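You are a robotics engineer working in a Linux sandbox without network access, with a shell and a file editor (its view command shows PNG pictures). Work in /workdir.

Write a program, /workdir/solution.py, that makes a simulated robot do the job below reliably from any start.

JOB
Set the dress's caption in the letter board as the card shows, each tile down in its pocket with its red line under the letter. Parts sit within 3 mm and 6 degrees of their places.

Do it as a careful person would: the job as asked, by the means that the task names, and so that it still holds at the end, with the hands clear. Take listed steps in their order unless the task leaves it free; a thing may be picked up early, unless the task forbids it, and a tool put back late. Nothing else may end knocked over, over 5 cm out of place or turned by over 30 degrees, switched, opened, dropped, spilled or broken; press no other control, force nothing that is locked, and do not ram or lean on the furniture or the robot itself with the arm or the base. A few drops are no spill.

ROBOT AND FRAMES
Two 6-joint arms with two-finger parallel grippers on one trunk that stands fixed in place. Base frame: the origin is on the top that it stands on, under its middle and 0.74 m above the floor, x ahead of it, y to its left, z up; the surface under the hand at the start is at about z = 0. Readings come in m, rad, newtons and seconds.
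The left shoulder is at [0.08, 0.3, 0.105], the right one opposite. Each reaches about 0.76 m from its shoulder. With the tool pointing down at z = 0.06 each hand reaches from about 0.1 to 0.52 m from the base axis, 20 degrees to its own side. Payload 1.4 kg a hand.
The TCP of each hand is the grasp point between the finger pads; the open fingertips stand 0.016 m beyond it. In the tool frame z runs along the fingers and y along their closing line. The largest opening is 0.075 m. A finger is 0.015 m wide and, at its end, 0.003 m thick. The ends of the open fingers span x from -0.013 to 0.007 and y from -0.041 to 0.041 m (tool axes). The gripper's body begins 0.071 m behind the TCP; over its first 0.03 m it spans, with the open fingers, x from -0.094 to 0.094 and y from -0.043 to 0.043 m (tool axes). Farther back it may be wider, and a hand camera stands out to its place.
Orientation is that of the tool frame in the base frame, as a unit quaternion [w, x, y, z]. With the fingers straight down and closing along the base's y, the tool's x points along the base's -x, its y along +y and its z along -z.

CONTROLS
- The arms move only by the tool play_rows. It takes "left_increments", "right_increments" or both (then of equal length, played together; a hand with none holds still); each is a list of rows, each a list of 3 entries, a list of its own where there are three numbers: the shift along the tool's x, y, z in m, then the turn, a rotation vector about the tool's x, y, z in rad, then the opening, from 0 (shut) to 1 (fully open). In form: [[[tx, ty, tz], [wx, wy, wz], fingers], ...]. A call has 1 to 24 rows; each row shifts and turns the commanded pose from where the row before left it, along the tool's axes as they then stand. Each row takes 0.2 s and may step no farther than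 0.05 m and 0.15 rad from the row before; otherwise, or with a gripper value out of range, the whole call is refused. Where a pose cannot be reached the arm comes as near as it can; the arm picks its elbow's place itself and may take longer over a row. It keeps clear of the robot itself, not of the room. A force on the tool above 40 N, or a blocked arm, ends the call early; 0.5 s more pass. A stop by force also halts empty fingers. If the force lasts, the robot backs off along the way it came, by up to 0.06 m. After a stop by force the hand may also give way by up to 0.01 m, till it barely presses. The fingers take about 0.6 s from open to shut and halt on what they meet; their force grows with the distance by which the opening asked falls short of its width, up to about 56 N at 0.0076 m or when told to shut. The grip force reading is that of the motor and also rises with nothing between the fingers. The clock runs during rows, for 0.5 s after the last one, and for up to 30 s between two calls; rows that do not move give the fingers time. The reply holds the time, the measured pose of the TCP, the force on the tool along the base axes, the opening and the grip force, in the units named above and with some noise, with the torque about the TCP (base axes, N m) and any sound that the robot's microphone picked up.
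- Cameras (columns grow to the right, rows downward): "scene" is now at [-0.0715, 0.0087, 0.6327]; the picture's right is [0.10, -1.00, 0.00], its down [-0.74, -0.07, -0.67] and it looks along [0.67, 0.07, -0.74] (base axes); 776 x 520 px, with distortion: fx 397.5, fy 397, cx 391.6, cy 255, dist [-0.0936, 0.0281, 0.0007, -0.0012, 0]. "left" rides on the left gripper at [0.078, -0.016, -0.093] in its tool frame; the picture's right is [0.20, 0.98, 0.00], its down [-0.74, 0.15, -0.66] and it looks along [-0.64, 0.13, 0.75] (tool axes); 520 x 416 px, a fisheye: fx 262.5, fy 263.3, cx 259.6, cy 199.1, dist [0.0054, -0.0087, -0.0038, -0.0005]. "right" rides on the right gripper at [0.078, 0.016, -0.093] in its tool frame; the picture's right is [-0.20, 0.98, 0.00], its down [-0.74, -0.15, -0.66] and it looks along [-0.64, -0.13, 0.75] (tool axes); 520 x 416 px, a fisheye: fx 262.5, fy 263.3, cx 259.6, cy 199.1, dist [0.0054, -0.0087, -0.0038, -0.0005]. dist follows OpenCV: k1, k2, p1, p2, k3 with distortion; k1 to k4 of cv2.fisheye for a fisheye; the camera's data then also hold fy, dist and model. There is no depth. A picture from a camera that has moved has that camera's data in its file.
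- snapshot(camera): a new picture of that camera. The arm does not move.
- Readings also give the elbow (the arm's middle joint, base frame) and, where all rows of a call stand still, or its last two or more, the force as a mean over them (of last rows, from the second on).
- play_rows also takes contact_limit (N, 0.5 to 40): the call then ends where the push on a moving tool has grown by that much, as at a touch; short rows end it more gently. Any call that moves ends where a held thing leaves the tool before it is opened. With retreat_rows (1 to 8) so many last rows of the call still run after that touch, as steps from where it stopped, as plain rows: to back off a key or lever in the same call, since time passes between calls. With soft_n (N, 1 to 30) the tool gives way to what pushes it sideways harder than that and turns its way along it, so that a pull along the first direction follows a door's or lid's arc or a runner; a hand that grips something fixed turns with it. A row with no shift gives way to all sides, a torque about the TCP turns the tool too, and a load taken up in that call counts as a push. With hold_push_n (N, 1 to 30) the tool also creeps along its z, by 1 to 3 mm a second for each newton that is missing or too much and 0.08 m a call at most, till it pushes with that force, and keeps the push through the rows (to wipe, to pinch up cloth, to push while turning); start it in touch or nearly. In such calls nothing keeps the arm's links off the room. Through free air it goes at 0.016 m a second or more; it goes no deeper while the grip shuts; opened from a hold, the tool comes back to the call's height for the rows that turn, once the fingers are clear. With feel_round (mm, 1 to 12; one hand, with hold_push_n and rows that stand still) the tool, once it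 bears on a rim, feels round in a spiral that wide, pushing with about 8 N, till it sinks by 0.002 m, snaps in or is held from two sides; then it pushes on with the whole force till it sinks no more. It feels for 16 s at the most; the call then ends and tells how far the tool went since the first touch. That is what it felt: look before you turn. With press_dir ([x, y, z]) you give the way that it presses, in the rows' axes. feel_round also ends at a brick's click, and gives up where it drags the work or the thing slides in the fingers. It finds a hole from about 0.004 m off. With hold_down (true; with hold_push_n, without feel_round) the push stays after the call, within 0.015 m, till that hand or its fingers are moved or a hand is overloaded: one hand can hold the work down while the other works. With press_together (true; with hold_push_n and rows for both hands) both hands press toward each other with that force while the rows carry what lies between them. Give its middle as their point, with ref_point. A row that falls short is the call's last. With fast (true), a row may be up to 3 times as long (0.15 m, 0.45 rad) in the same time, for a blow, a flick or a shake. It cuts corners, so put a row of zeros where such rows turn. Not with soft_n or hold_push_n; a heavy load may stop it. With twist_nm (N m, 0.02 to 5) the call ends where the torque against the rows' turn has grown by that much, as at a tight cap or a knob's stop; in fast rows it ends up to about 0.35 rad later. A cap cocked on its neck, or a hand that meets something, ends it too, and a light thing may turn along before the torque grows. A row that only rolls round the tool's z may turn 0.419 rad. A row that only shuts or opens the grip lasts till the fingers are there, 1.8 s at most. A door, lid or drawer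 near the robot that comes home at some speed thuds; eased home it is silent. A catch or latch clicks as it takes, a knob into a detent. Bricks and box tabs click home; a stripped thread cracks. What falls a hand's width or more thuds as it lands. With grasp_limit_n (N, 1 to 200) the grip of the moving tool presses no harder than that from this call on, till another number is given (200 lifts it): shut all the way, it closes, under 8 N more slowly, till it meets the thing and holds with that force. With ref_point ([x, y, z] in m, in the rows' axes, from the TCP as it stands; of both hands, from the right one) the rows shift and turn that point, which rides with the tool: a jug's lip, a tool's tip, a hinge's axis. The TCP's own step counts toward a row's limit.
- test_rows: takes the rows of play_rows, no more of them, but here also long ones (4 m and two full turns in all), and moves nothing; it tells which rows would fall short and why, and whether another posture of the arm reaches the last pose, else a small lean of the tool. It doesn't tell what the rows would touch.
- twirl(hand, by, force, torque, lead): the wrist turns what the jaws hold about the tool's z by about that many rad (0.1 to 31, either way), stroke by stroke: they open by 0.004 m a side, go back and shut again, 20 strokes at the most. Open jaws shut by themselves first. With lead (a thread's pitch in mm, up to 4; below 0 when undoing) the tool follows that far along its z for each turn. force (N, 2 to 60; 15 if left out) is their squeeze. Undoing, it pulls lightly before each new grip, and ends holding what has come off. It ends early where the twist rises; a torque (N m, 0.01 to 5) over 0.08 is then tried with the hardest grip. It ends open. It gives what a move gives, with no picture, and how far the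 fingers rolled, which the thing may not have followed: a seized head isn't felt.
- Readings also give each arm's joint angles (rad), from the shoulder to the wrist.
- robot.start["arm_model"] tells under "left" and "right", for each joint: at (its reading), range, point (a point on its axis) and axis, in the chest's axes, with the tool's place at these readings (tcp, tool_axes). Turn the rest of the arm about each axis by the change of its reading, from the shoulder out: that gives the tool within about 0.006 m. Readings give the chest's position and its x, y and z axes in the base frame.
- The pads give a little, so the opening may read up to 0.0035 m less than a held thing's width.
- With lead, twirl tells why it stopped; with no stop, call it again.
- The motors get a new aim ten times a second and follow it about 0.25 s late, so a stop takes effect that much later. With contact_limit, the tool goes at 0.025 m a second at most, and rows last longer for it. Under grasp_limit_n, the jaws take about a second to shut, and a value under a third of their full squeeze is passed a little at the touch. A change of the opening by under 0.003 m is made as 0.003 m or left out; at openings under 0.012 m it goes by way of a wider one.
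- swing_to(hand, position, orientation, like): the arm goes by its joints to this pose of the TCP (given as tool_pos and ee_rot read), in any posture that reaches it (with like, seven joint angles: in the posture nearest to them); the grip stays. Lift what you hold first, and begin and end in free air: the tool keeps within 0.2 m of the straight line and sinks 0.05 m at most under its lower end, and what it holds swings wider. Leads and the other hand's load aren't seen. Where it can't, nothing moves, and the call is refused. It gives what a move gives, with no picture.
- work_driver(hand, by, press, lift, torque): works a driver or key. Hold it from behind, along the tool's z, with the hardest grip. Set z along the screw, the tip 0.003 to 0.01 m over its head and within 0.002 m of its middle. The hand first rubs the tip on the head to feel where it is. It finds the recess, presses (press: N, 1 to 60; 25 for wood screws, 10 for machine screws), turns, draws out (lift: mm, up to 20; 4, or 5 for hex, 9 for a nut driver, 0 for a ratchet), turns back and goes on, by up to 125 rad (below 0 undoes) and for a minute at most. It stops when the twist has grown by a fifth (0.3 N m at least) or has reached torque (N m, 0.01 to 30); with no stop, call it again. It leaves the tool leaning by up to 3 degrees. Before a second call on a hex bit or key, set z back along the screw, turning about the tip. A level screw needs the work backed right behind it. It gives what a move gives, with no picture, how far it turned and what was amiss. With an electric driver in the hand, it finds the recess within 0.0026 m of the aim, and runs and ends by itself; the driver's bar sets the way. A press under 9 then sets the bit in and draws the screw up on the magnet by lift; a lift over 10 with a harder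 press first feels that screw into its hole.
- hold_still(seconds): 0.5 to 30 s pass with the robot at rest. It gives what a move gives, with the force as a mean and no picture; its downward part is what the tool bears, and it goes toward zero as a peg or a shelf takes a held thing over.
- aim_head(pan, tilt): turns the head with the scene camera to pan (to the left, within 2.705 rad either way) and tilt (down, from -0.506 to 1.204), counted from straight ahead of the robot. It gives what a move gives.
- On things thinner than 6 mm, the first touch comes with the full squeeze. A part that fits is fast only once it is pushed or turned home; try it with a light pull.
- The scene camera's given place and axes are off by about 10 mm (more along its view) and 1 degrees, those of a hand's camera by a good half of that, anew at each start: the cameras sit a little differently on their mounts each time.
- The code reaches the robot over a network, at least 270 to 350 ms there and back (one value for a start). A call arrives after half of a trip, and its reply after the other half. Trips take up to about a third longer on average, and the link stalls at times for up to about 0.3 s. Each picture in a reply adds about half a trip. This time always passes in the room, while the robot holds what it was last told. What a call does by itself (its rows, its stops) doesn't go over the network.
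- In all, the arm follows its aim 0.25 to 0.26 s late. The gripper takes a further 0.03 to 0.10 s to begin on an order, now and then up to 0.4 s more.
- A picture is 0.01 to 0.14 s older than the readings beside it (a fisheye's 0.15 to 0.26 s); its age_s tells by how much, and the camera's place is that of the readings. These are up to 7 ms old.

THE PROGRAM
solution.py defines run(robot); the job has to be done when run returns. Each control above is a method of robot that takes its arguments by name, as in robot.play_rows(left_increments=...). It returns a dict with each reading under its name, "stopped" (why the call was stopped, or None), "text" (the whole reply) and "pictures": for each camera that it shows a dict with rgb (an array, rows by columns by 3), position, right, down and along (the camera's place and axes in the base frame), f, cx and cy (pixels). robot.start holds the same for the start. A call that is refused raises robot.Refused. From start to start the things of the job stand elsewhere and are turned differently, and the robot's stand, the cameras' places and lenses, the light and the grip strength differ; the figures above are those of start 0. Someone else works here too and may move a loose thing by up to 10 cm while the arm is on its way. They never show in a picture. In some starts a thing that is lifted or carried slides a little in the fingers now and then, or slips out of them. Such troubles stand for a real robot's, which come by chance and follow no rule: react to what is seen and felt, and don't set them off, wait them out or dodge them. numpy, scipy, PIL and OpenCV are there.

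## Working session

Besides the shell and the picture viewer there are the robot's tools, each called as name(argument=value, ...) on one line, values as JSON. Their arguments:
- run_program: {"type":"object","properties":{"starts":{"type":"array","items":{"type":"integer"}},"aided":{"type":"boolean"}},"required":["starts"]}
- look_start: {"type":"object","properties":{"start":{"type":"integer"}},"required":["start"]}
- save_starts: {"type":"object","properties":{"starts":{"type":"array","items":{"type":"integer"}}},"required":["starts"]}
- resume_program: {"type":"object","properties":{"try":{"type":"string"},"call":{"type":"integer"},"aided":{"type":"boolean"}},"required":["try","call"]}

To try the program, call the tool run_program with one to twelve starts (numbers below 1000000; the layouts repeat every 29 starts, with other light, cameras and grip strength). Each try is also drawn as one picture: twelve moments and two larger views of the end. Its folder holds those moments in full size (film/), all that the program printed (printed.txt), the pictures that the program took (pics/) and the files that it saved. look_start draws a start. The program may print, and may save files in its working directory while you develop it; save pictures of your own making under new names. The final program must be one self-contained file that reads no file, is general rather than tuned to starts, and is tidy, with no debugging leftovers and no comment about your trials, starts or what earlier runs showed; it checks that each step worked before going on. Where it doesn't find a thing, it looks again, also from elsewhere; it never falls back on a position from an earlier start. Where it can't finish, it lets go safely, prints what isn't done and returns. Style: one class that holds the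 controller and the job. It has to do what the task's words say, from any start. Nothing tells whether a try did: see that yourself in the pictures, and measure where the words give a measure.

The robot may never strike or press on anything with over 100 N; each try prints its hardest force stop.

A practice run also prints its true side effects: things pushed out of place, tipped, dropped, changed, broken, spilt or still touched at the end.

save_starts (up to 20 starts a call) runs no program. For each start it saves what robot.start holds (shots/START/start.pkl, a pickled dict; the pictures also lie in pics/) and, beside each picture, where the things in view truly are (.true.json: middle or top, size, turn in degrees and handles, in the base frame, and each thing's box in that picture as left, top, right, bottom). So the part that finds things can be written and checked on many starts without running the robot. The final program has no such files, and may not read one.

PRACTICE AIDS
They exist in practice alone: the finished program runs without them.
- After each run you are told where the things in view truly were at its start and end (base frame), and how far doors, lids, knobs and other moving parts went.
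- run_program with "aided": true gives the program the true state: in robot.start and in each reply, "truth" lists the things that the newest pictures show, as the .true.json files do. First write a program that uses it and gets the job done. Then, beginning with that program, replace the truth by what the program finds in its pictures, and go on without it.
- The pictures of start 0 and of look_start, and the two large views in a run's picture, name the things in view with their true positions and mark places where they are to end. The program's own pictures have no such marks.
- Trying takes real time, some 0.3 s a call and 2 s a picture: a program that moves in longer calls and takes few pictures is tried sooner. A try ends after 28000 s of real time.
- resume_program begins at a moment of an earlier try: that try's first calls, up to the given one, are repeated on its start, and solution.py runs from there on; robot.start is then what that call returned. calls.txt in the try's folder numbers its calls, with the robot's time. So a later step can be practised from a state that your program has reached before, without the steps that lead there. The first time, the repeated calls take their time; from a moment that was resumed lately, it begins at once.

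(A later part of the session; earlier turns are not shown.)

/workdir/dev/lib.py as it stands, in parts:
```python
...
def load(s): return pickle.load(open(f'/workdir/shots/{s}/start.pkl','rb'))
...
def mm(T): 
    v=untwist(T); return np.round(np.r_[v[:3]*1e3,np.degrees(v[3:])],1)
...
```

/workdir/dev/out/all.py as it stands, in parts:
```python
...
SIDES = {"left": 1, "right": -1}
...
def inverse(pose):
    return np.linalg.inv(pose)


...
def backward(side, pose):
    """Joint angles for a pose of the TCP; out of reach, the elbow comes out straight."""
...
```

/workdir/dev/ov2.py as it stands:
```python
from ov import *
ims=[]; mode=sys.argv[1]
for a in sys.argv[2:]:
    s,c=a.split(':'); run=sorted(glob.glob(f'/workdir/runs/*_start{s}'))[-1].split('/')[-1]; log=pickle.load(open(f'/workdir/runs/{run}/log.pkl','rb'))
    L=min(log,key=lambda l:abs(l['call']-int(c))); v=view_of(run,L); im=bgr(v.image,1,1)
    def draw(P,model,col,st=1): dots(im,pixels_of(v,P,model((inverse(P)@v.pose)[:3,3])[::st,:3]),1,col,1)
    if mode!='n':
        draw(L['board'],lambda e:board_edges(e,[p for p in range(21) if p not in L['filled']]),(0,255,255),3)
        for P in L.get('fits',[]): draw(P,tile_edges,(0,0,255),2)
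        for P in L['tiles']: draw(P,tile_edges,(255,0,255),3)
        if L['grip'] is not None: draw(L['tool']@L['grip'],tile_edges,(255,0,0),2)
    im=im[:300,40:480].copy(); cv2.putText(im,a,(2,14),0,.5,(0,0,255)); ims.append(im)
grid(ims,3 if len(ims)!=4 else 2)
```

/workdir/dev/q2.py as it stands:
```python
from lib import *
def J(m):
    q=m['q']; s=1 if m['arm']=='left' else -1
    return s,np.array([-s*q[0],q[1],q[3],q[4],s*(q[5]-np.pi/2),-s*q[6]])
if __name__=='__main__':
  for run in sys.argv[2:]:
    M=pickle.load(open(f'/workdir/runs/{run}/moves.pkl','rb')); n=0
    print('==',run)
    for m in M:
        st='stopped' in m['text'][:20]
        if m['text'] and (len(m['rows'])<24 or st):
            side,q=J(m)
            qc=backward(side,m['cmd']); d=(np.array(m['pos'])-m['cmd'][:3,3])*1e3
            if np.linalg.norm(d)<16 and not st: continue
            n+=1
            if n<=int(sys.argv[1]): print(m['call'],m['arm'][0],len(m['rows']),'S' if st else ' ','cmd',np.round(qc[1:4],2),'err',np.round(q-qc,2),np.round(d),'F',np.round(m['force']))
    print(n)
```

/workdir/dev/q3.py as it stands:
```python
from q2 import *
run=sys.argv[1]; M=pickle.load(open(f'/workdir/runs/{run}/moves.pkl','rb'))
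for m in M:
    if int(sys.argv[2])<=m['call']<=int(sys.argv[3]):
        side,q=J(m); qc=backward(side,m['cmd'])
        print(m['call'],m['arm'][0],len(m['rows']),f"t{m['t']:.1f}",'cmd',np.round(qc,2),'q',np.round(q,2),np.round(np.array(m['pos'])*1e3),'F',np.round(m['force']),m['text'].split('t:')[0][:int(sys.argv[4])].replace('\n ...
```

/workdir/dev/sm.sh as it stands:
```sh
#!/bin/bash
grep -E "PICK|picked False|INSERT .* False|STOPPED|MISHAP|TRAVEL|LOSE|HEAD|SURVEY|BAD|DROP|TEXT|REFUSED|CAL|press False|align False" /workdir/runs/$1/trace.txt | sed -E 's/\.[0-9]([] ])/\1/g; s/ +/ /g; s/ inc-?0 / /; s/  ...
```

View /workdir/dev/out/a.png

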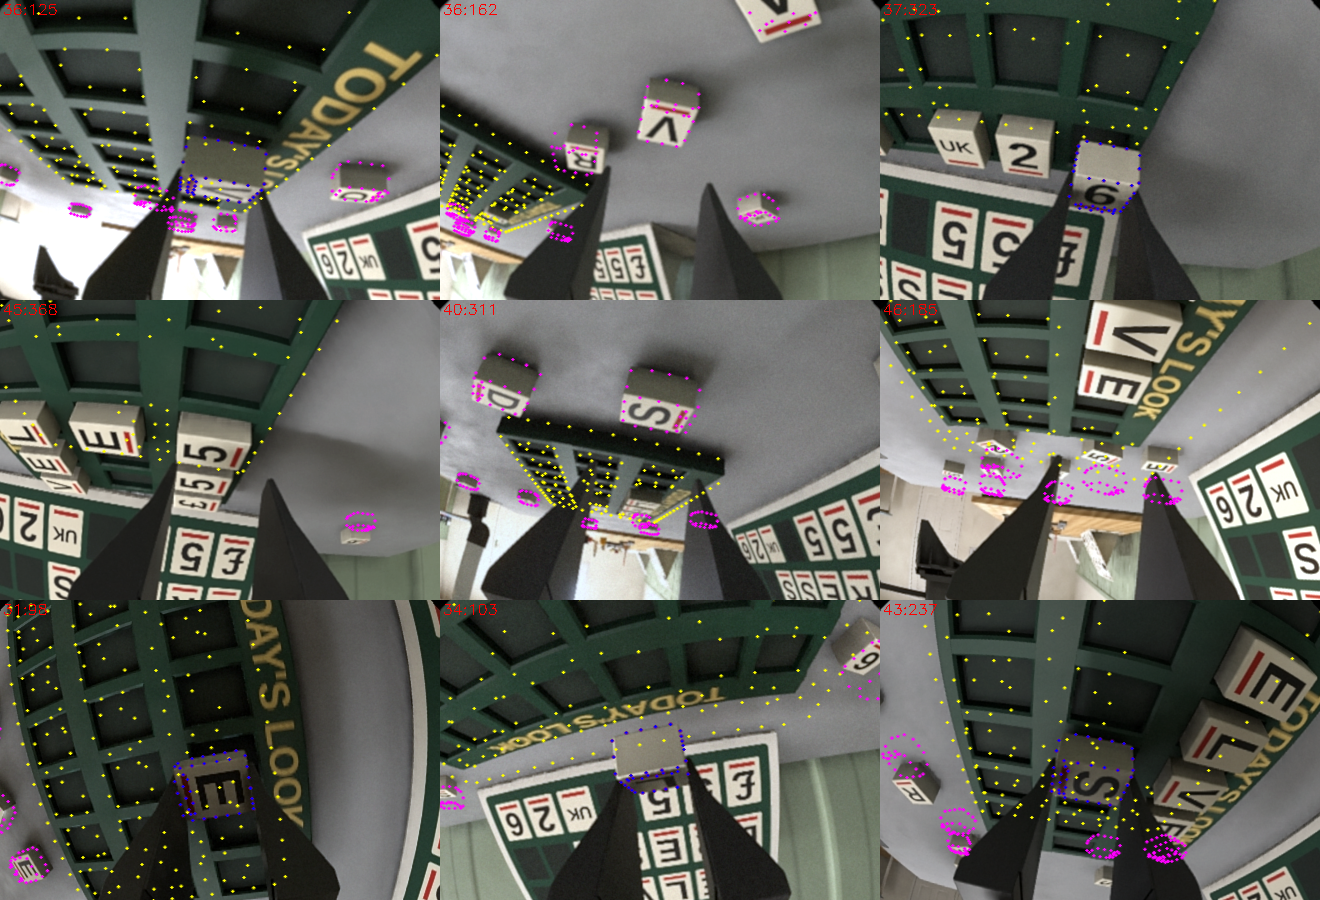

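```bash
cd /workdir/dev/src; sed -n '/^def board_edges/,$p' c_cam.py; sed -n '/^def board_agrees/,/^def /p' d_find.py
```

```text
def board_edges(eye, empty):
    """Outline of the board, and of the floors of its empty pockets, as seen from eye."""
    above = eye[2] - BOARD_TOP
    points, normals = rectangle(BOARD_HALF, (48, 32), 0.96)
    outside = ((eye[:2] - points) * normals).sum(1) > 0
    outline = level_edges(points, np.where(outside, CHAMFER, BOARD_TOP - CHAMFER), -normals, DARKER)
    points, normals = rectangle(POCKET_HALF, (5, 6))
    centres = np.repeat(POCKETS[empty], len(points), 0)
    points, normals = centres + np.tile(points, (len(empty), 1)), np.tile(normals, (len(empty), 1))
    beyond = ((eye[:2] - points) * normals).sum(1)
    z = np.where(beyond < 0, POCKET_FLOOR, np.where(beyond > above, BOARD_TOP, BOARD_TOP - CHAMFER))
    points = points + normals * CHAMFER * (beyond > above)[:, None]
    at_rim = points + (eye[:2] - points) * ((BOARD_TOP - z) / np.maximum(eye[2] - z, 1e-3))[:, None]
    seen = np.all(np.abs(at_rim - centres) < POCKET_HALF + 1.01 * CHAMFER, 1)
    return np.concatenate([outline, level_edges(points, z, normals, GREENER)[seen]])


def tile_edges(eye):
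    """Outline of a tile, the rim of its face and the edges of its red line, as seen from eye."""
    edges = []
    for first, second in combinations(np.concatenate([np.eye(3), -np.eye(3)]), 2):
        along, out = np.cross(first, second), first + second
        middle = out * TILE / 2 + [0, 0, TILE[2] / 2]
        way = (eye - middle) / np.linalg.norm(eye - middle)
        least, most = sorted([way @ first, way @ second])
        if along.any() and (least < 0 < most or least > 0.15 and out[2] > 0):
            normal = out if least > 0 else np.cross(along, way) * (np.cross(along, way) @ out)
            normal = normal / np.linalg.norm(normal)
            length = np.abs(along) @ TILE
            for step in length * np.linspace(-0.38, 0.38, round(length / 0.004)):
                edges.append([*middle + ROUNDING * (normal - out) + step * along, *along,
                              *-(normal * [1, 1, least < 0]), DIFFERENT if least > 0 else CREAMIER])
    if shows_face(eye):
        bar, out = rectangle(BAR_HALF, (6, 3))
        edges += list(level_edges(bar + [0, BAR_Y], TILE[2], -out, DARKER))
    return np.array(edges)


def shows_face(eye):
    return eye[2] - TILE[2] > 0.17 * np.linalg.norm(eye)


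def find_edges(view, relative, edges, radius, hidden):
    """Search across each edge of a model: where it shows, the normal there, and what was in sight."""
    pixels = project(view, apply(relative, edges[:, :3]))
    along, inward = (project(view, apply(relative, edges[:, :3] + 1e-4 * edges[:, k:k + 3])) - pixels
                     for k in (3, 6))
    along /= np.linalg.norm(along, axis=1, keepdims=True) + 1e-12
    normal = along[:, ::-1] * [-1, 1]
    normal *= np.sign((normal * inward).sum(1))[:, None]
    steps = np.arange(-radius - 3, radius + 3.1, 0.5)
    lines = pixels[:, None] + steps[:, None] * normal[:, None]
    colour = np.mean([sample(view.image, lines + k * along[:, None]) for k in (-1, 0, 1)], 0)
    level, look, rows = colour[..., 1:].mean(-1), edges[:, 9:], np.arange(len(edges))

    def slope(values, sigma):
        return 2 * ndimage.gaussian_filter1d(values, sigma, axis=1, order=1)

    def peaks(values):
        return (values >= np.roll(values, 1, 1)) & (values >= np.roll(values, -1, 1))

    light = slope(level, 1.5) / (ndimage.maximum_filter1d(level, 9, axis=1) + 20)
    response = np.select(
        [look == GREENER, look == DARKER, look == CREAMIER],
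        [0.7 * slope(greenness(colour), 2), -light, np.abs(light) + 2 * slope(creaminess(colour), 2)], np.abs(light))
    strength = np.sqrt(np.maximum(response, 0)) * peaks(response) * (np.abs(steps) <= radius)
    best = np.argmax(strength / (1 + (steps / radius) ** 2), 1)
    found = strength[rows, best] > 0.14

    # Ratios pick an edge out but shift it toward the dark side, so the plain colours place it.
    change = slope(colour, 1.5)
    response = np.where(look == GREENER, response, (change * change[rows, best, None]).sum(-1))
    best = np.argmax(response * (np.abs(steps - steps[best, None]) < 1.6), 1).clip(1, len(steps) - 2)
    before, top, after = (response[rows, best + k] for k in (-1, 0, 1))
    offset = steps[best] + np.clip(0.25 * (before - after) / (before - 2 * top + after - 1e-9), -0.5, 0.5)
    visible = in_picture(view, pixels, 4)
    if hidden is not None:
        visible &= sample(hidden, pixels) == 0
    return pixels + offset[:, None] * normal, normal, found & visible & peaks(response)[rows, best], visible


def fit_model(view, pose, model, sigma, radii, hidden=None, pivot=(0, 0, 0), start=None):
    """Refine the pose of a thing by its edges; sigma tells how far it may move about the pivot."""
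    guess = inverse(view.pose) @ pose @ shift(*pivot)
    weight = 1 / np.asarray(sigma, float) ** 2
    relative = inverse(view.pose) @ (pose if start is None else start)
    for radius in radii:
        edges = model(inverse(relative)[:3, 3])
        pixels, normal, found, visible = find_edges(view, relative, edges, radius, hidden)
        if found.sum() < 8:
            return Record(pose=pose, share=0.0, count=0)
        points, pixels, normal = edges[found, :3], pixels[found], normal[found]
        for _ in range(4):
            seen = project(view, apply(relative, points))
            miss = ((seen - pixels) * normal).sum(1)
            rate = np.stack([((project(view, apply(relative, points + step)) - seen) * normal).sum(1)
                             for step in 1e-5 * np.eye(3)], 1) / 1e-5
            rate = np.hstack([rate, np.cross(points - pivot, rate)])
            trust = 1 / (1 + (miss / (0.3 * radius)) ** 2) ** 2
            strayed = untwist(inverse(guess) @ relative @ shift(*pivot))
            information = rate.T @ (rate * trust[:, None])
            step = np.linalg.solve(information + np.diag(weight), -rate.T @ (trust * miss) - weight * strayed)
            relative = relative @ shift(*pivot) @ twist(step) @ inverse(shift(*pivot))
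    count = np.count_nonzero(np.abs(miss) < 1.0)
    return Record(pose=view.pose @ relative, share=count / visible.sum(), count=count, information=information)


def search_model(view, pose, model, sigma, tries, hidden=None, pivot=(0, 0, 0), enough=0.8):
    """Fit a model from several guesses about pose, and keep the best fit that stays near it."""
    steps = np.random.default_rng(0).normal(0, sigma, (tries, 6))
    steps[0] = 0
    anchor, best = pose @ shift(*pivot), Record(pose=pose, share=0.0, count=0)
    for step in steps:
        guess = anchor @ twist(step) @ inverse(shift(*pivot))
        fit = fit_model(view, guess, model, sigma, (12, 12, 8, 5, 3, 2), hidden, pivot)
        fit.offset = untwist(inverse(anchor) @ fit.pose @ shift(*pivot))
        if fit.count > best.count and np.all(np.abs(fit.offset) < 5 * np.asarray(sigma)):
            best = fit
        if best.share > enough:
            break
    return best


def finger_edges(width):
    """Outline of the two fingers as the hand's camera sees them, in the tool frame."""
    edges = []
    for mirror in ([1, 1, 1], [1, -1, 1]):
        corners = (FINGER_OUTLINE + [0, width / 2, 0]) * mirror
        middle = np.array([-0.005, width / 2 + 0.004, -0.03]) * mirror
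        for a, b, count in zip(corners, corners[1:], (8, 10, 1, 3, 14)):
            for point in np.linspace(a, b, count + 2)[1:-1]:
                edges.append([*point, *(b - a), *(middle - point), DARKER])
    edges = np.array(edges)
    edges[:, 3:9] *= 30
    return edges


def hand_shapes(width):
    """Convex shapes that cover the fingers and the palm, in the tool frame."""
    finger = np.array([[x, width / 2 + y, z] for z, back, front, thick in
                       [(0.016, -0.007, 0.007, 0.003), (-0.06, -0.065, 0.015, 0.022)]
                       for x in (back, front) for y in (0, thick)])
    return [finger, finger * [1, -1, 1], box_corners([0.11, 0.14, -0.035]) + [-0.039, 0, -0.058]]
def board_agrees(view, pose, hidden):
    """Whether the board ends where pose says; a fit can be off by a whole pocket."""
    eye = (inverse(pose) @ view.pose)[:3, 3]
    points, normals = rectangle(BOARD_HALF, (20, 20), 0.9)
    facing = ((eye[:2] - points) * normals).sum(1) > 0
    outer, *inner = (pixels_of(view, pose, np.column_stack([points + out * normals, BOARD_TOP * ~(facing & (out > 0))]))
                     for out in (0.01, -0.002, -0.022))
    visible = np.linalg.norm(inner[0] - outer, axis=1) > 3
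    for pixels in (inner[0], outer):
        visible &= in_picture(view, pixels, 4) & (sample(hidden, pixels) == 0)
    wrong = sample(view.image, np.array(inner))[..., 0].min(0) > 0.7 * sample(view.image, outer)[:, 0]
    wrong, visible = ((flags & visible).reshape(4, 20).sum(1) for flags in (wrong, visible))
    return not np.any((visible >= 6) & (wrong > 0.65 * visible))


def find_card(view):
```

```bash
cd /workdir/dev; cat > q10.py <<'E'
from q2 import *
A=[]
for run in sorted(glob.glob('/workdir/runs/01[67]*')):
    L=pickle.load(open(f'{run}/log.pkl','rb')); s=int(run[-2:])
    for a,side in SIDES.items():
        S=[l for l in L if l['arm']==a]; M=np.array([inverse(l['read'])@l['told'] for l in S]); M0=M[0]
        for l,m in zip(S,M):
            e=mm(m@inverse(M0)); A.append([s,l['call'],backward(side,l['read'])[2],np.linalg.norm(e[:3]),np.linalg.norm(e[3:]),bool(l['seen'])])
A=np.array(A)
print(len(A),np.percentile(A[:,3],[50,90,95,99,100]),np.percentile(A[:,4],[50,90,95,99,100]))
for s,c in [(36,125),(36,162),(37,323),(45,368),(40,311),(46,185),(31,98),(34,103),(43,237),(33,333),(33,233),(37,283)]:
    r=A[A[:,0]==s]; print(r[np.abs(r[:,1]-c).argmin()])
for lo,hi in [(0,.5),(.5,.6),(.6,.8),(.8,1.2),(1.2,4)]:
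    r=A[(A[:,2]>lo)&(A[:,2]<=hi)]; print(lo,len(r),(r[:,3]>1).mean(),(r[:,4]>.3).mean())
E
python q10.py; python q3.py 017_start46 175 186 0| sed 's/  */ /g; s/\.\([] ]\)/\1/g'; awk '$1>=174 && $1<=186' ../runs/017_start46/trace.txt | cut -c1-120 | sed -E 's/ +/ /g'
```

```text
4842 [ 0.9     1.8628  2.2156  4.951  39.9862] [ 0.1414  0.2449  0.3162  0.816  10.9791]
[ 36.     125.       0.6969   2.0248   0.1414   0.    ]
[ 36.     162.       1.2899   1.2083   0.1      0.    ]
[ 37.     323.       0.4359   2.9631   0.7348   0.    ]
[ 45.     368.       0.4488   6.9707   0.728    0.    ]
[ 40.     311.       1.0822   0.5385   0.2      0.    ]
[ 46.     185.       0.3915  14.1718   2.2694   0.    ]
[31.     98.      0.3405 14.1598  2.846   0.    ]
[ 34.     103.       0.4049   6.7335   1.245    0.    ]
[ 43.     237.       0.5247   3.1209   0.5385   0.    ]
[ 33.     333.       0.6669   2.6627   0.3162   0.    ]
[ 33.     233.       0.4992  11.9424   1.9824   0.    ]
[ 37.     283.       0.2765  11.364    1.5166   0.    ]
0 193 0.6735751295336787 0.37823834196891193
0.5 291 0.584192439862543 0.1958762886597938
0.6 839 0.43146603098927294 0.07032181168057211
0.8 1318 0.4203338391502276 0.03945371775417299
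1.2 2201 0.4075420263516583 0.03907314856883235
175 l 2 t382.4 cmd [-0.52 1.05 0.47 1.13 0.19 -0.32] q [-0.51 1.06 0.48 1.13 0.19 -0.32] [562 38 72] F [-8 4 -3] 
176 l 14 t386.1 cmd [-0.6 1.07 0.46 1.3 -0.51 0.84] q [-0.6 1.02 0.55 1.25 -0.51 0.83] [474 -46 70] F [ 2 -0 0] 
178 l 2 t388.3 cmd [-0.6 1.13 0.39 1.3 -0.51 0.83] q [-0.6 1.08 0.47 1.24 -0.51 0.83] [482 -55 66] F [ 5 -3 1] 
179 l 8 t390.7 cmd [-0.6 1.07 0.55 1.19 -0.51 0.83] q [-0.6 1.07 0.56 1.19 -0.51 0.83] [481 -53 47] F [ 1 -0 -0] 
181 l 16 t395.7 cmd [-0.6 1.05 0.65 1.12 -0.52 0.83] q [-0.6 1.04 0.65 1.13 -0.51 0.83] [482 -51 36] F [ 5 -3 1] 
183 l 2 t398.0 cmd [-0.6 1.05 0.65 1.12 -0.52 0.83] q [-0.6 1.03 0.67 1.1 -0.51 0.83] [482 -51 34] F [ 0 0 -0] 
184 l 5 t399.8 cmd [-0.6 1.08 0.4 1.33 -0.51 0.83] q [-0.59 1.09 0.41 1.33 -0.51 0.83] [475 -45 73] F [ 6 -5 0] 
186 l 24 t406.3 cmd [ 0.56 -0.14 1.97 1.36 -0.02 -0.01] q [ 0.14 0.33 1.52 1.22 -0.21 0.31] [392 326 103] F [ 2 -0 0] 
 174 look l board False None 
 174 tile clear 0.78 90 [ 0.1 0.2 0.7 0.1 0.3 -0.0]
 174 picked True 0.0371 [ 1.2 0.2 -0.7 0.1 0.3 -0.0]
 177 look l board True 0.55 127 [ 5.6 2.3 2.0 0.2 -0.5 -0.1]
 177 tile clear 0.86 100 [ 0.1 0.1 0.2 0.1 -0.1 -0.0]
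 179 nudge 1 [1.0 0.8 0.6] lead [-0.7 -1.3 -0.1]
 180 look l board True 0.59 116 [-1.8 1.4 0.4 -0.0 -0.2 -0.1]
 180 tile clear 0.77 89 [-1.0 -0.2 0.4 0.1 0.3 -0.0]
 180 offset [-0.2 -0.2 10.4 0.2 0.3 0.1]
 180 align True
 182 look l board True 0.57 106 [-0.9 0.7 0.2 0.0 -0.1 0.0]
 182 tile clear 0.83 85 [-0.6 -0.3 0.3 -0.0 -0.4 -0.0]
 182 offset [-1.7 -0.2 -0.1 -0.0 -0.1 0.2]
 182 press True
 185 look l board False LOST 0.09 23 [ 1.1 3.5 -1.6 1.0 0.0 0.5]
 185 CHECK 4 skipped
 185 INSERT 4 True
```

```bash
cd /workdir/dev; f(){ awk -v a=$2 -v b=$3 '$1>=a && $1<=b' ../runs/$1/trace.txt | sed -E 's/ +/ /g; s/look (.) board/\1/; s/-0\.0/0/g; s/ 0\.0/ 0/g' | cut -c1-${4:-70}; }; ./sm.sh 017_start32 70 | grep -E "LOSE|False" | paste -s; grep -B3 BAD ../runs/017_start35/trace.txt | sed -E 's/ +/ /g' | cut -c1-80; grep -B8 -A3 DROPPED ../runs/017_start42/trace.txt | sed -E 's/ +/ /g' | cut -c1-130;  f 016_start33 617 634
```

```text
 139 press False	 183 press False	 253 LOSE 5 [617 -70 -0]	 253 LOSE L [661 22 0]	 253 picked False 0.0502 	 265 LOSE V [591 172 16]	 313 LOSE 5 [612 -73 -0]	 313 picked False 0.0503 	 315 picked False 0.0583 	 360 LOSE E [626 336 -1]	 360 LOSE V [620 171 -0]	 360 picked False 0.0502 	 459 LOSE E [624 334 -0]	 459 picked False 0.05 
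 726 look l board True 0.90 86 [-0.9 0.9 0.2 -0.2 0.2 0.1]
 726 tile found 0.62 61 [-1.5 -0.0 -7.0 0.6 13.0 3.5]
 726 offset [-1.5 -0.0 -3.3 0.6 13.0 3.5]
 726 CHECK 15 BAD
--
 836 CHECK 19 ok
 836 tile clear 0.74 73 [-0.6 -3.3 -0.5 -5.0 0.6 2.6]
 836 offset [-0.6 -3.3 1.4 -5.0 0.6 2.6]
 836 CHECK 15 BAD
--
 842 CHECK 20 ok
 842 tile found 0.68 73 [-0.3 -6.2 1.4 -9.4 1.0 2.1]
 842 offset [-0.3 -6.2 4.8 -9.4 1.0 2.1]
 842 CHECK 15 BAD
--
 853 CHECK 20 ok
 853 tile clear 0.74 73 [-0.7 -3.4 -0.5 -5.4 0.3 2.4]
 853 offset [-0.7 -3.4 1.4 -5.4 0.3 2.4]
 853 CHECK 15 BAD
 319 tile clear 0.88 95 [-0.2 -0.0 0.4 0.0 -0.0 0.1]
 322 look r board False None 
 322 tile NOTFOUND 0.16 17 [-0.0 -0.4 0.2 -0.5 0.0 -0.0]
 322 picked True 0.0257 [ 0.0 0.2 1.4 0.2 -0.0 0.0]
 323 STOPPED stopped in row 1 (right hand): the held thing left the tool; the commanded pose is now the measured one
 324 MISHAP
 324 TRAVEL FAILED right [374.4 -99.8 70.7] [ 325.1 189.4 32.1 11.5 -0.3 -129.9]
 324 LOSE 5 [ 208.7 -438.6 43.2]
 324 DROPPED
 324 INSERT 16 False
 326 look r board False None 
 326 SURVEY 2 8 of 8 E:0.98(676,220,-1) D:0.98(621,91,0) £:0.98(526,-468,-1) V:0.98(455,135,-1) R:0.96(203,231,-1) 5:0.98(572,-299
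 617 r True 0.97 194 [-0.3 -0.5 1.1 0.1 0.1 0]
 617 tile found 0.71 84 [ 1.2 -0.6 2.5 -1.3 -6.1 0.2]
 617 offset [ 1.2 -0.6 4.5 -1.3 -6.1 0.2]
 617 CHECK 15 BAD
 617 INSERT 15 False
 617 offset [ 0.1 -0.3 -0.1 0.3 -0.7 0.2]
 617 PICK V [403.6 226.4 -2.2] left q1 tilt0 inc0 w30 -> [415.0 125.0]
 620 l True 0.88 60 [-1.9 0.8 -0.3 0.2 0.2 -0.1]
 622 nudge 2 [ 1.1 -0.7 -5.3] lead [-2.5 1.2 8.2]
 623 l True 0.89 56 [-0.4 0.2 -0.1 0.1 0.1 0.2]
 623 tile clear 0.86 89 [-0.1 -0.2 -0.2 0 0 0.4]
 625 nudge 2 [-0.1 0.3 -6.5] lead [-1.7 0.8 9.3]
 626 l True 0.84 51 [-1.0 0 0.2 0.1 0.1 0.1]
 626 tile clear 0.87 90 [-0.1 -0.6 0.2 0 0 -0.3]
 628 nudge 2 [ 1.2 -0.8 -4.1] lead [-2.3 1.3 7.0]
 629 l True 0.82 50 [-0.7 -0.2 0.2 0.1 0.1 0]
 629 tile clear 0.89 92 [ 0.1 0.4 0.1 0 0 0.1]
 631 nudge 2 [-0.5 0 -6.1] lead [-1.5 1.1 8.9]
 632 l True 0.84 49 [-0.5 0.1 0.1 0 0.1 0.1]
 632 tile clear 0.89 92 [ 0.1 -0.5 0 0 0 0.3]
 634 l True 0.85 60 [-0.7 0.1 -0.1 0.1 0.1 0]
 634 picked False 0502 
 634 PICK V [409.4 225.6 -1.0] left q2 tilt0 inc0 w38 -> [415.0 125.0]
```

```bash
cd /workdir/dev; python ov2.py f 35:726 35:836 35:842 42:322 32:253 32:360; sed -n '/^def read_glyph/,$p' src/d_find.py
```

```text
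def read_glyph(view, pose, z=TILE[2], scale=1.0):
    """The ink on a tile's face above its red line, as a picture with a pixel for each millimetre."""
    points = face_grid([0.013, 0.013], 0.0005, z) + [0, 0.003, 0]
    points[..., :2] *= scale
    face = sample(view.image, pixels_of(view, pose, points)).mean(-1)
    face = cv2.resize(face, None, fx=0.5, fy=0.5, interpolation=cv2.INTER_AREA)
    return np.clip(1 - face / np.percentile(face, 85), 0, 1)


def read_card(view, pose):
    """The glyph for each pocket that the card shows filled."""
    glyphs = {}
    for pocket, centre in enumerate(CELLS):
        cell = pose @ shift(*centre, 0)
        face = sample(view.image, pixels_of(view, cell, face_grid([0.02, 0.026], 0.002)))
        if np.percentile(face.mean(-1), 75) > 90:
            glyphs[pocket] = read_glyph(view, cell, 0, CELL_SCALE)
    return glyphs


def likeness(a, b):
    """Correlation of two glyphs at the best of some small shifts and stretches."""
    a = blurred(a, 0.8)
    return max(cv2.matchTemplate(np.pad(blurred(cv2.resize(b, (width, height)), 0.8), 4), a,
                                 cv2.TM_CCOEFF_NORMED).max()
               for width in (24, 26, 28) for height in (24, 26, 28))


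def red_lines(view, hidden):
    """Pixels of each red patch in a picture."""
    red = redness(blurred(view.image, 0.7)) * (hidden == 0)
    labels, _ = ndimage.label(red > 0.16, np.ones((3, 3)))
    for label, window in enumerate(ndimage.find_objects(labels), 1):
        patch = red[window] * (labels[window] == label)
        rows, columns = np.nonzero(patch > 0.5 * patch.max())
        if patch.max() > 0.22 and 5 <= len(rows) < 4000:
            yield np.column_stack([columns + window[1].start, rows + window[0].start])


def learn_print(view, pose):
    """What is printed on a tile: the ink at points of its face, and the edges of its glyph."""
    points = face_grid(TILE[:2] / 2 - 0.001, 0.00025, TILE[2])
    face = sample(view.image, pixels_of(view, pose, points))[..., 1] + 1
    ink = 1 - face / blurred(cv2.dilate(face, np.ones((33, 33))), 12)
    glyph = (ink > 0.55 * np.percentile(ink, 95)) & (points[..., 1] > BAR_Y + 0.003)
    glyph[:4] = glyph[:, :4] = glyph[:, -4:] = False
    contours = cv2.findContours(glyph.astype(np.uint8), cv2.RETR_LIST, cv2.CHAIN_APPROX_NONE)[0]
    columns, rows = np.concatenate([np.zeros((0, 1, 2), int), *contours])[::12, 0].T
    ink = blurred(ink, 2)
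    down, right = (slope[rows, columns] for slope in np.gradient(ink))
    inward = np.column_stack([right, -down]) / (np.hypot(right, down)[:, None] + 1e-9)
    edges = level_edges(points[rows, columns, :2], TILE[2], inward, DARKER)
    points = points[3::7, 3::7].reshape(-1, 3)
    x, y = 50 * points[:, :2].T
    shading = np.linalg.qr(np.column_stack([x ** 0, x, y, x * x, x * y, y * y]))[0]
    return Record(points=points, ink=ink[3::7, 3::7].ravel(), shading=shading, edges=edges)


def print_match(view, poses, printed):
    """Correlation of a tile's print with what a picture shows of its face, apart from shading."""
    seen = -np.log(sample(view.image[..., 1], pixels_of(view, poses, printed.points)) + 15)
    seen, ink = (values - values @ printed.shading @ printed.shading.T for values in (seen, printed.ink))
    return seen @ ink / (np.linalg.norm(seen, axis=-1) * np.linalg.norm(ink) + 1e-9)


def seek_print(view, pose, printed, sigma):
    """The pose near a given one at which a picture best shows a tile's print."""
    random = np.random.default_rng(0)
    steps = np.concatenate([np.zeros((1, 6)), random.normal(0, 1.3, (300, 6))])
    for _ in range(4):
        poses = pose @ shift(0, 0, TILE[2]) @ twist(steps * sigma) @ shift(0, 0, -TILE[2])
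        order = np.argsort(0.006 * (steps ** 2).sum(1) - print_match(view, poses, printed))[:14]
        steps = np.concatenate([steps[order[:4]], steps[order[0]] + random.multivariate_normal(
            np.zeros(6), 0.5 * np.cov(steps[order].T), 120)])
    return poses[order[0]]


def fit_tile(view, pose, hidden, sigma, printed=None, lowest=-1.0):
    """Refine the pose of a tile by its edges above the lowest height, and by its print if that is known."""
    def model(eye):
        edges = tile_edges(eye)
        edges = edges[apply(pose, edges[:, :3])[:, 2] > lowest]
        return np.concatenate([edges, printed.edges]) if by_print else edges

    eye = (inverse(pose) @ view.pose)[:3, 3]
    by_print = printed is not None and shows_face(eye)
    start = seek_print(view, pose, printed, sigma) if by_print else pose
    radii = (3, 2, 2) if by_print or np.linalg.norm(eye) > 0.2 else (6, 4, 3, 2)
    fit = fit_model(view, pose, model, sigma, radii, hidden, (0, 0, TILE[2]), start)
    match = print_match(view, fit.pose[None], printed)[0] if by_print else 1
    fit.clear = fit.share > 0.7 and fit.count > 20 and match > 0.8
    fit.found = fit.share > 0.45 and fit.count > 12 and match > 0.55
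    return fit


def follow_tile(view, pose, hidden, sigma, printed, lowest=-1.0):
    """Fit of a tile where it is expected or, if it fits much better there, somewhat farther off."""
    best = first = fit_tile(view, pose, hidden, sigma, printed, lowest)
    for step in np.random.default_rng(0).normal(0, 3 * sigma, (14, 6)):
        if best.clear:
            break
        fit = fit_tile(view, pose @ twist(step), hidden, 2 * sigma, printed, lowest)
        if fit.found and fit.count > max(1.2 * first.count * first.found, best.count * best.found):
            best = fit
    return best


def tile_at_line(view, pixels, height, hidden):
    """Fit of the tile that lies face up at a height and has its red line at these pixels."""
    points = on_plane(view, pixels, height + TILE[2])
    spread, axes = np.linalg.eigh(np.cov(points.T))
    if not 0.5 < np.sqrt(3 * spread[1]) / BAR_HALF[0] < 1.6:
        return None
    yaw = np.arctan2(axes[1, 1], axes[0, 1])
    guesses = [flat(*points.mean(0), yaw + flip, height) @ shift(0, -BAR_Y, 0) for flip in (0, np.pi)]
    fits = [fit_tile(view, guess, hidden, PERCHED if height else LYING) for guess in guesses]
    return max(fits, key=lambda fit: fit.share)
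```

View /workdir/dev/out/a.png

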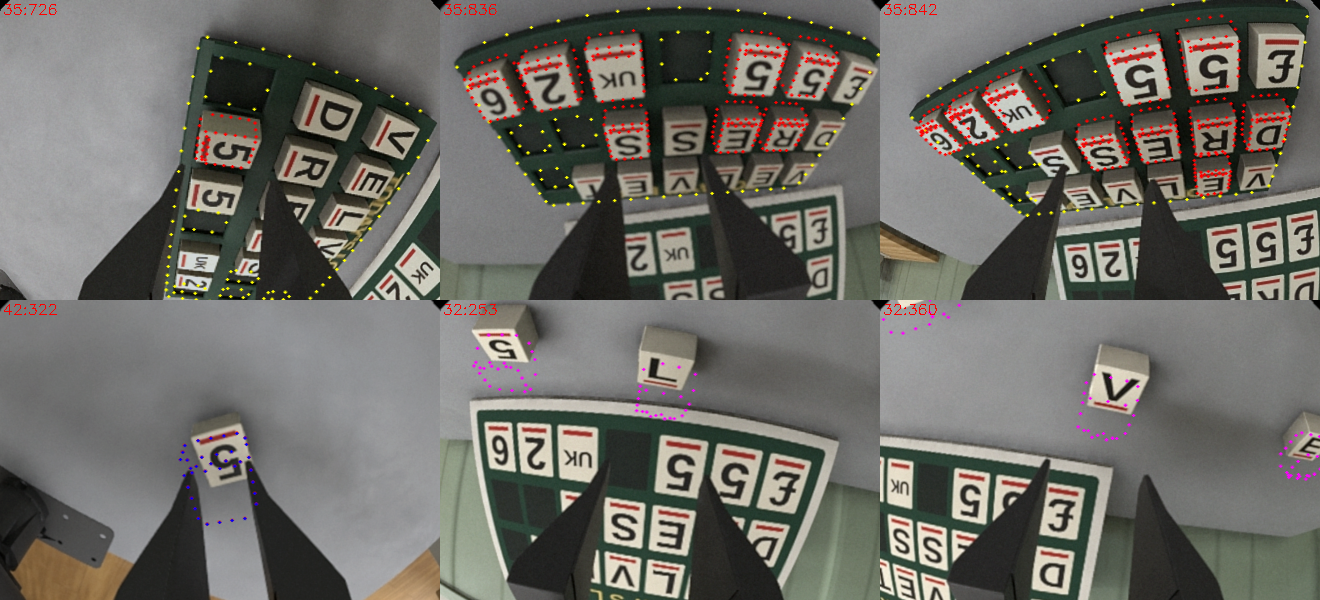

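```bash
cd /workdir/dev && wc -l src/* && cat src/a_head.py src/b_geom.py
```

```text
   58 src/a_head.py
  166 src/b_geom.py
  281 src/c_cam.py
  183 src/d_find.py
  159 src/e_class.py
  131 src/f_move.py
  227 src/g_see.py
  282 src/h_job.py
 1487 total
"""Set the caption that the card shows in the letter board, tile by tile.

The head camera finds the board and reads the card.  The hand cameras find and read the tiles,
calibrate the arms against the board, and guide every grasp and every insertion.
"""
from contextlib import suppress
from itertools import combinations, product
from types import SimpleNamespace as Record

import cv2
import numpy as np
from scipy import ndimage
from scipy.optimize import linear_sum_assignment
from scipy.spatial.transform import Rotation

# The things, in metres.  Their frames lie in the middle of the underside, with x along the
# writing and y toward its top.
TILE, ROUNDING = np.array([0.030, 0.038, 0.020]), 0.0008
BAR_Y, BAR_HALF = -0.0134, np.array([0.0110, 0.0016])
BOARD_HALF, BOARD_TOP = np.array([0.151, 0.0999]), 0.018
POCKET_HALF, POCKET_FLOOR, CHAMFER = np.array([0.0155, 0.0194]), 0.012, 0.001
POCKETS = np.array([[0.042 * (column - 3), 0.0497 - 0.060 * row]
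                    for row in range(3) for column in range(7)])

# The card.  Its frame lies in the middle of its green panel, where the board is drawn enlarged.
PANEL_HALF, CARD_BORDER, CARD_STAND = np.array([0.199, 0.1385]), 0.014, 0.12
CELLS = np.array([[0.0547 * (column - 3), 0.0585 - 0.0763 * row] for row in range(3) for column in range(7)])
CELL_SCALE = np.array([1.58, 1.66])

# The arms.
SIDES = {"left": 1, "right": -1}
UPPER_ARM, FOREARM, WRIST, HAND = 0.264, (0.245, 0.060), 0.074, (0.1663, 0.0, -0.044)
JOINT_RANGE = np.array([[-2.58, 2.58], [-1.536, 2.059], [0.36, 3.054],
                        [-1.536, 1.536], [-1.536, 1.536], [-2.059, 2.059]])
FULL_OPENING = 0.075
FINGER_OUTLINE = np.array([[0.0139, 0.0155, -0.0486], [0.0098, 0.0057, -0.0142], [0.0071, 0.0026, 0.016],
                           [0.0071, 0.0, 0.016], [-0.0062, 0.0, 0.016], [-0.0429, 0.0, -0.0376]])

GRIP_FORCE = 25
TIP_HEIGHT = 0.0095  # of the fingertips over the underside of a held tile
CARRY_HEIGHT = 0.046  # of a carried tile over the table

# Spread of the errors that are calibrated.  For an arm: the joints' offsets, their play, the place
# of its foot, and the pose of its tool.  Then the pose of the head's camera, and that of the board.
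OFFSETS, PLAY, FOOT, TOOL = slice(0, 6), slice(6, 12), slice(12, 15), slice(15, 21)
HEAD, BOARD = slice(42, 48), slice(48, 51)
ARM_SPREAD = np.repeat([0.015, 0.035, 0.05, 0.0025, 0.004, 0.004, 0.0007, 0.007], [1, 4, 1, 3, 3, 3, 3, 3])
SPREAD = np.concatenate([ARM_SPREAD, ARM_SPREAD, [0.007, 0.007, 0.012] + [0.012] * 3, [0.1, 0.1, 0.5]])

# How far a tile may be from a first guess, in shift and turn: on the table, on something else, in a pocket.
LYING = np.array([0.004, 0.004, 0.002, 0.005, 0.005, 0.06])
PERCHED = np.array([0.004, 0.004, 0.004, 0.1, 0.1, 0.1])
SEATED = np.array([0.001, 0.001, 0.0015, 0.03, 0.03, 0.02])

LEGIBLE = 0.9  # likeness to a glyph of the card from which a tile counts as read

# What an edge of a model looks like, going inward.
GREENER, DARKER, CREAMIER, DIFFERENT = range(4)


# ---------------------------------------------------------------- poses and kinematics

def shift(x, y, z):
    x, y, z = np.broadcast_arrays(x, y, z)
    pose = np.tile(np.eye(4), x.shape + (1, 1))
    pose[..., :3, 3] = np.stack([x, y, z], -1)
    return pose


def turn(axis, angle):
    angle = np.asarray(angle, float)
    i, j = {"x": (1, 2), "y": (2, 0), "z": (0, 1)}[axis]
    pose = np.tile(np.eye(4), angle.shape + (1, 1))
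    pose[..., i, i] = pose[..., j, j] = np.cos(angle)
    pose[..., j, i] = np.sin(angle)
    pose[..., i, j] = -np.sin(angle)
    return pose


def flat(x, y, yaw, z=0.0):
    return shift(x, y, z) @ turn("z", yaw)


def twist(vectors):
    """The pose for a shift and a rotation vector."""
    vectors = np.asarray(vectors, float)
    pose = shift(*vectors[..., :3].T)
    pose[..., :3, :3] = Rotation.from_rotvec(vectors[..., 3:]).as_matrix()
    return pose


def untwist(pose):
    return np.concatenate([pose[:3, 3], Rotation.from_matrix(pose[:3, :3]).as_rotvec()])


def inverse(pose):
    return np.linalg.inv(pose)


def apply(pose, points):
    return points @ np.swapaxes(pose[..., :3, :3], -1, -2) + pose[..., None, :3, 3]


def yaw_of(pose):
    return np.arctan2(pose[..., 1, 0], pose[..., 0, 0])


def lean_of(pose):
    return np.arccos(np.clip(pose[..., 2, 2], -1, 1))


def levelled(pose, z=0.0):
    return flat(pose[0, 3], pose[1, 3], yaw_of(pose), z)


def apart(a, b):
    """Distance between two poses as seen from above."""
    return np.linalg.norm(a[..., :2, 3] - b[..., :2, 3], axis=-1)


def forward(side, q):
    """Pose of the TCP at the joint angles q."""
    q = np.moveaxis(np.asarray(q, float), -1, 0)
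    return (flat(0.06, 0.3 * side, q[0], 0.105) @ shift(0.02, 0, 0) @ turn("y", q[1])
            @ shift(0, 0, UPPER_ARM) @ turn("y", q[2] - np.pi / 2)
            @ shift(FOREARM[0], 0, FOREARM[1]) @ turn("y", q[3]) @ shift(WRIST, 0, 0)
            @ turn("z", q[4]) @ turn("x", q[5]) @ shift(*HAND) @ turn("y", np.pi / 2))


def backward(side, pose):
    """Joint angles for a pose of the TCP; out of reach, the elbow comes out straight."""
    wrist = pose @ (turn("y", -np.pi / 2) @ shift(*-np.array(HAND)))
    x, y, z = np.moveaxis(wrist[..., :3, 3] - [0.06, 0.3 * side, 0.105], -1, 0)
    pan = np.arctan2(y, x)
    m = turn("z", -pan) @ wrist
    pitch = np.arctan2(-m[..., 2, 0], m[..., 0, 0])
    out, up = np.hypot(x, y) - 0.02 - WRIST * np.cos(pitch), z + WRIST * np.sin(pitch)
    span, fore = np.hypot(out, up), np.hypot(*FOREARM)
    bend = np.arccos(np.clip((span ** 2 - UPPER_ARM ** 2 - fore ** 2) / (2 * UPPER_ARM * fore), -1, 1))
    shoulder = np.arctan2(out, up) - np.arctan2(fore * np.sin(bend), UPPER_ARM + fore * np.cos(bend))
    elbow = bend + np.arctan2(FOREARM[1], FOREARM[0])
    return np.stack([pan, shoulder, elbow, pitch - shoulder - elbow + np.pi / 2,
                     np.arcsin(np.clip(m[..., 1, 0], -1, 1)), np.arctan2(-m[..., 1, 2], m[..., 1, 1])], -1)


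def aimed(heading, tilt, roll=0.0):
    """Orientation of a hand whose fingers point down, tilted toward the heading, away from its camera."""
    return turn("z", heading) @ turn("y", np.pi - np.asarray(tilt)) @ turn("z", roll)


def box_corners(size):
    return np.array([[x, y, z] for x in (-0.5, 0.5) for y in (-0.5, 0.5) for z in (0, 1)]) * size


# ---------------------------------------------------------------- grasps and clearance

def hand_points():
    """Points on a shut hand, how they part as it opens, and the distance each is to keep."""
    points = []
    for z in (0.016, 0.011, 0.005, -0.002, -0.01, -0.02, -0.03, -0.045, -0.06):
        back = np.interp(-z, (-0.016, 0.01, 0.045, 0.06), (-0.006, -0.028, -0.068, -0.095))
        front, thick = 0.007 + 0.1 * (0.016 - z), 0.003 + 0.27 * (0.016 - z)
        points += [[x, jaw * y, z, jaw / 2] for jaw in (1, -1) for y in (0, thick)
                   for x in np.linspace(back, front, 3 if z > 0 else 5)]
    points += [[x, y, z, 0] for x in np.linspace(-0.095, 0.01, 5) for y in (-0.045, 0, 0.045)
               for z in (-0.062, -0.09)]
    points += [[radius * np.cos(angle) - 0.044, radius * np.sin(angle), z, 0] for angle in np.arange(8) * np.pi / 4
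               for z, radius in [(-0.13, 0.035), (-0.18, 0.05), (-0.24, 0.055)]]
    points = np.array(points)
    return points[:, :3], np.outer(points[:, 3], [0, 1, 0])


def camera_points(side):
    """Points on the camera of a hand and on its bracket."""
    case = (box_corners([0.024, 0.024, 0.024]) - [0, 0, 0.012]) @ turn("y", -0.72)[:3, :3].T
    bracket = [[x, y, -0.095] for x in (0.03, 0.06) for y in (-0.025, 0.025)]
    return np.concatenate([case + [0.087, -0.018 * side, -0.1035], bracket])


def distance_to(box, points):
    pose, size = box
    return (np.abs(apply(inverse(pose), points) - [0, 0, size[2] / 2]) - np.asarray(size) / 2).max(-1)


def clearance(poses, points, boxes):
    """How far points that ride on poses stay off the table and off boxes, beyond a margin."""
    placed = apply(poses, points)
    gap = placed[..., 2].copy()
    for box in boxes:
        near = distance_to(box, poses[:, :3, 3]) < 0.2
        gap[near] = np.minimum(gap[near], distance_to(box, placed[near]))
    return (gap - 0.025 * np.linalg.norm(points, axis=-1)).min(-1)


def grasp_table():
    """Ways to hold a tile: the tool's pose in the tile's frame, the width gripped, and their costs.

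    Square grasps can set a tile in a pocket.  Askew ones reach farther, and only fetch it.
    """
    square = product([*range(-25, 45, 5), 43, 46, 49], [0], [0], (0, 0.005, 0.01, 0.014))
    askew = product((40, 45, 49, 53, 57), range(-30, 31, 10), (-24, -16, -8, 0, 8, 16, 24), (0.005, 0.01, 0.014))
    outline = np.column_stack([rectangle(TILE[:2] / 2, (9, 9), 1)[0], np.full(36, TILE[2] - 0.004)])
    rows = []
    for (*angles, short), quarter in product([*square, *askew], range(4)):
        tilt, skew, roll = np.radians(angles)
        height = TIP_HEIGHT + 0.016 * np.cos(tilt) + 0.007 * abs(np.sin(tilt))
        pose = (turn("z", quarter * np.pi / 2) @ flat(-short, 0, skew)
                @ shift(-0.008 * np.sin(tilt), 0, height) @ aimed(0, tilt, roll))
        spanned = apply(inverse(pose), outline)
        width = 2 * np.abs(spanned[spanned[:, 2] < 0.021, 1]).max()
        off_square = np.arccos(min(abs(pose[1 - quarter % 2, 1]), 1))
        if short <= TILE[quarter % 2] / 2 - 0.0045 and off_square < 0.55 and width < 0.06:
            to_pick = 0.6 * tilt ** 2 + 40 * short + 2 * off_square + 3 * abs(roll)
            to_insert = np.inf if skew or roll else 3 * abs(tilt) ** 3 + 0.2 * (quarter % 2)
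            rows.append((pose, width, quarter, to_pick, to_insert))
    return Record(**dict(zip(("pose", "width", "quarter", "to_pick", "to_insert"), map(np.array, zip(*rows)))))


def squared(grip):
    """A tile's pose in the tool frame once the shutting fingers have centred and squared it."""
    axis = grip[:3, np.argmax(np.abs(grip[1, :3]))]
    middle = (grip @ shift(0, 0, TILE[2] / 2))[:3, 3]
    rotation = Rotation.align_vectors([0, np.sign(axis[1]), 0], axis)[0].as_rotvec()
    return shift(*middle * [1, 0, 1]) @ twist([0, 0, 0, *rotation]) @ shift(*-middle) @ grip
```

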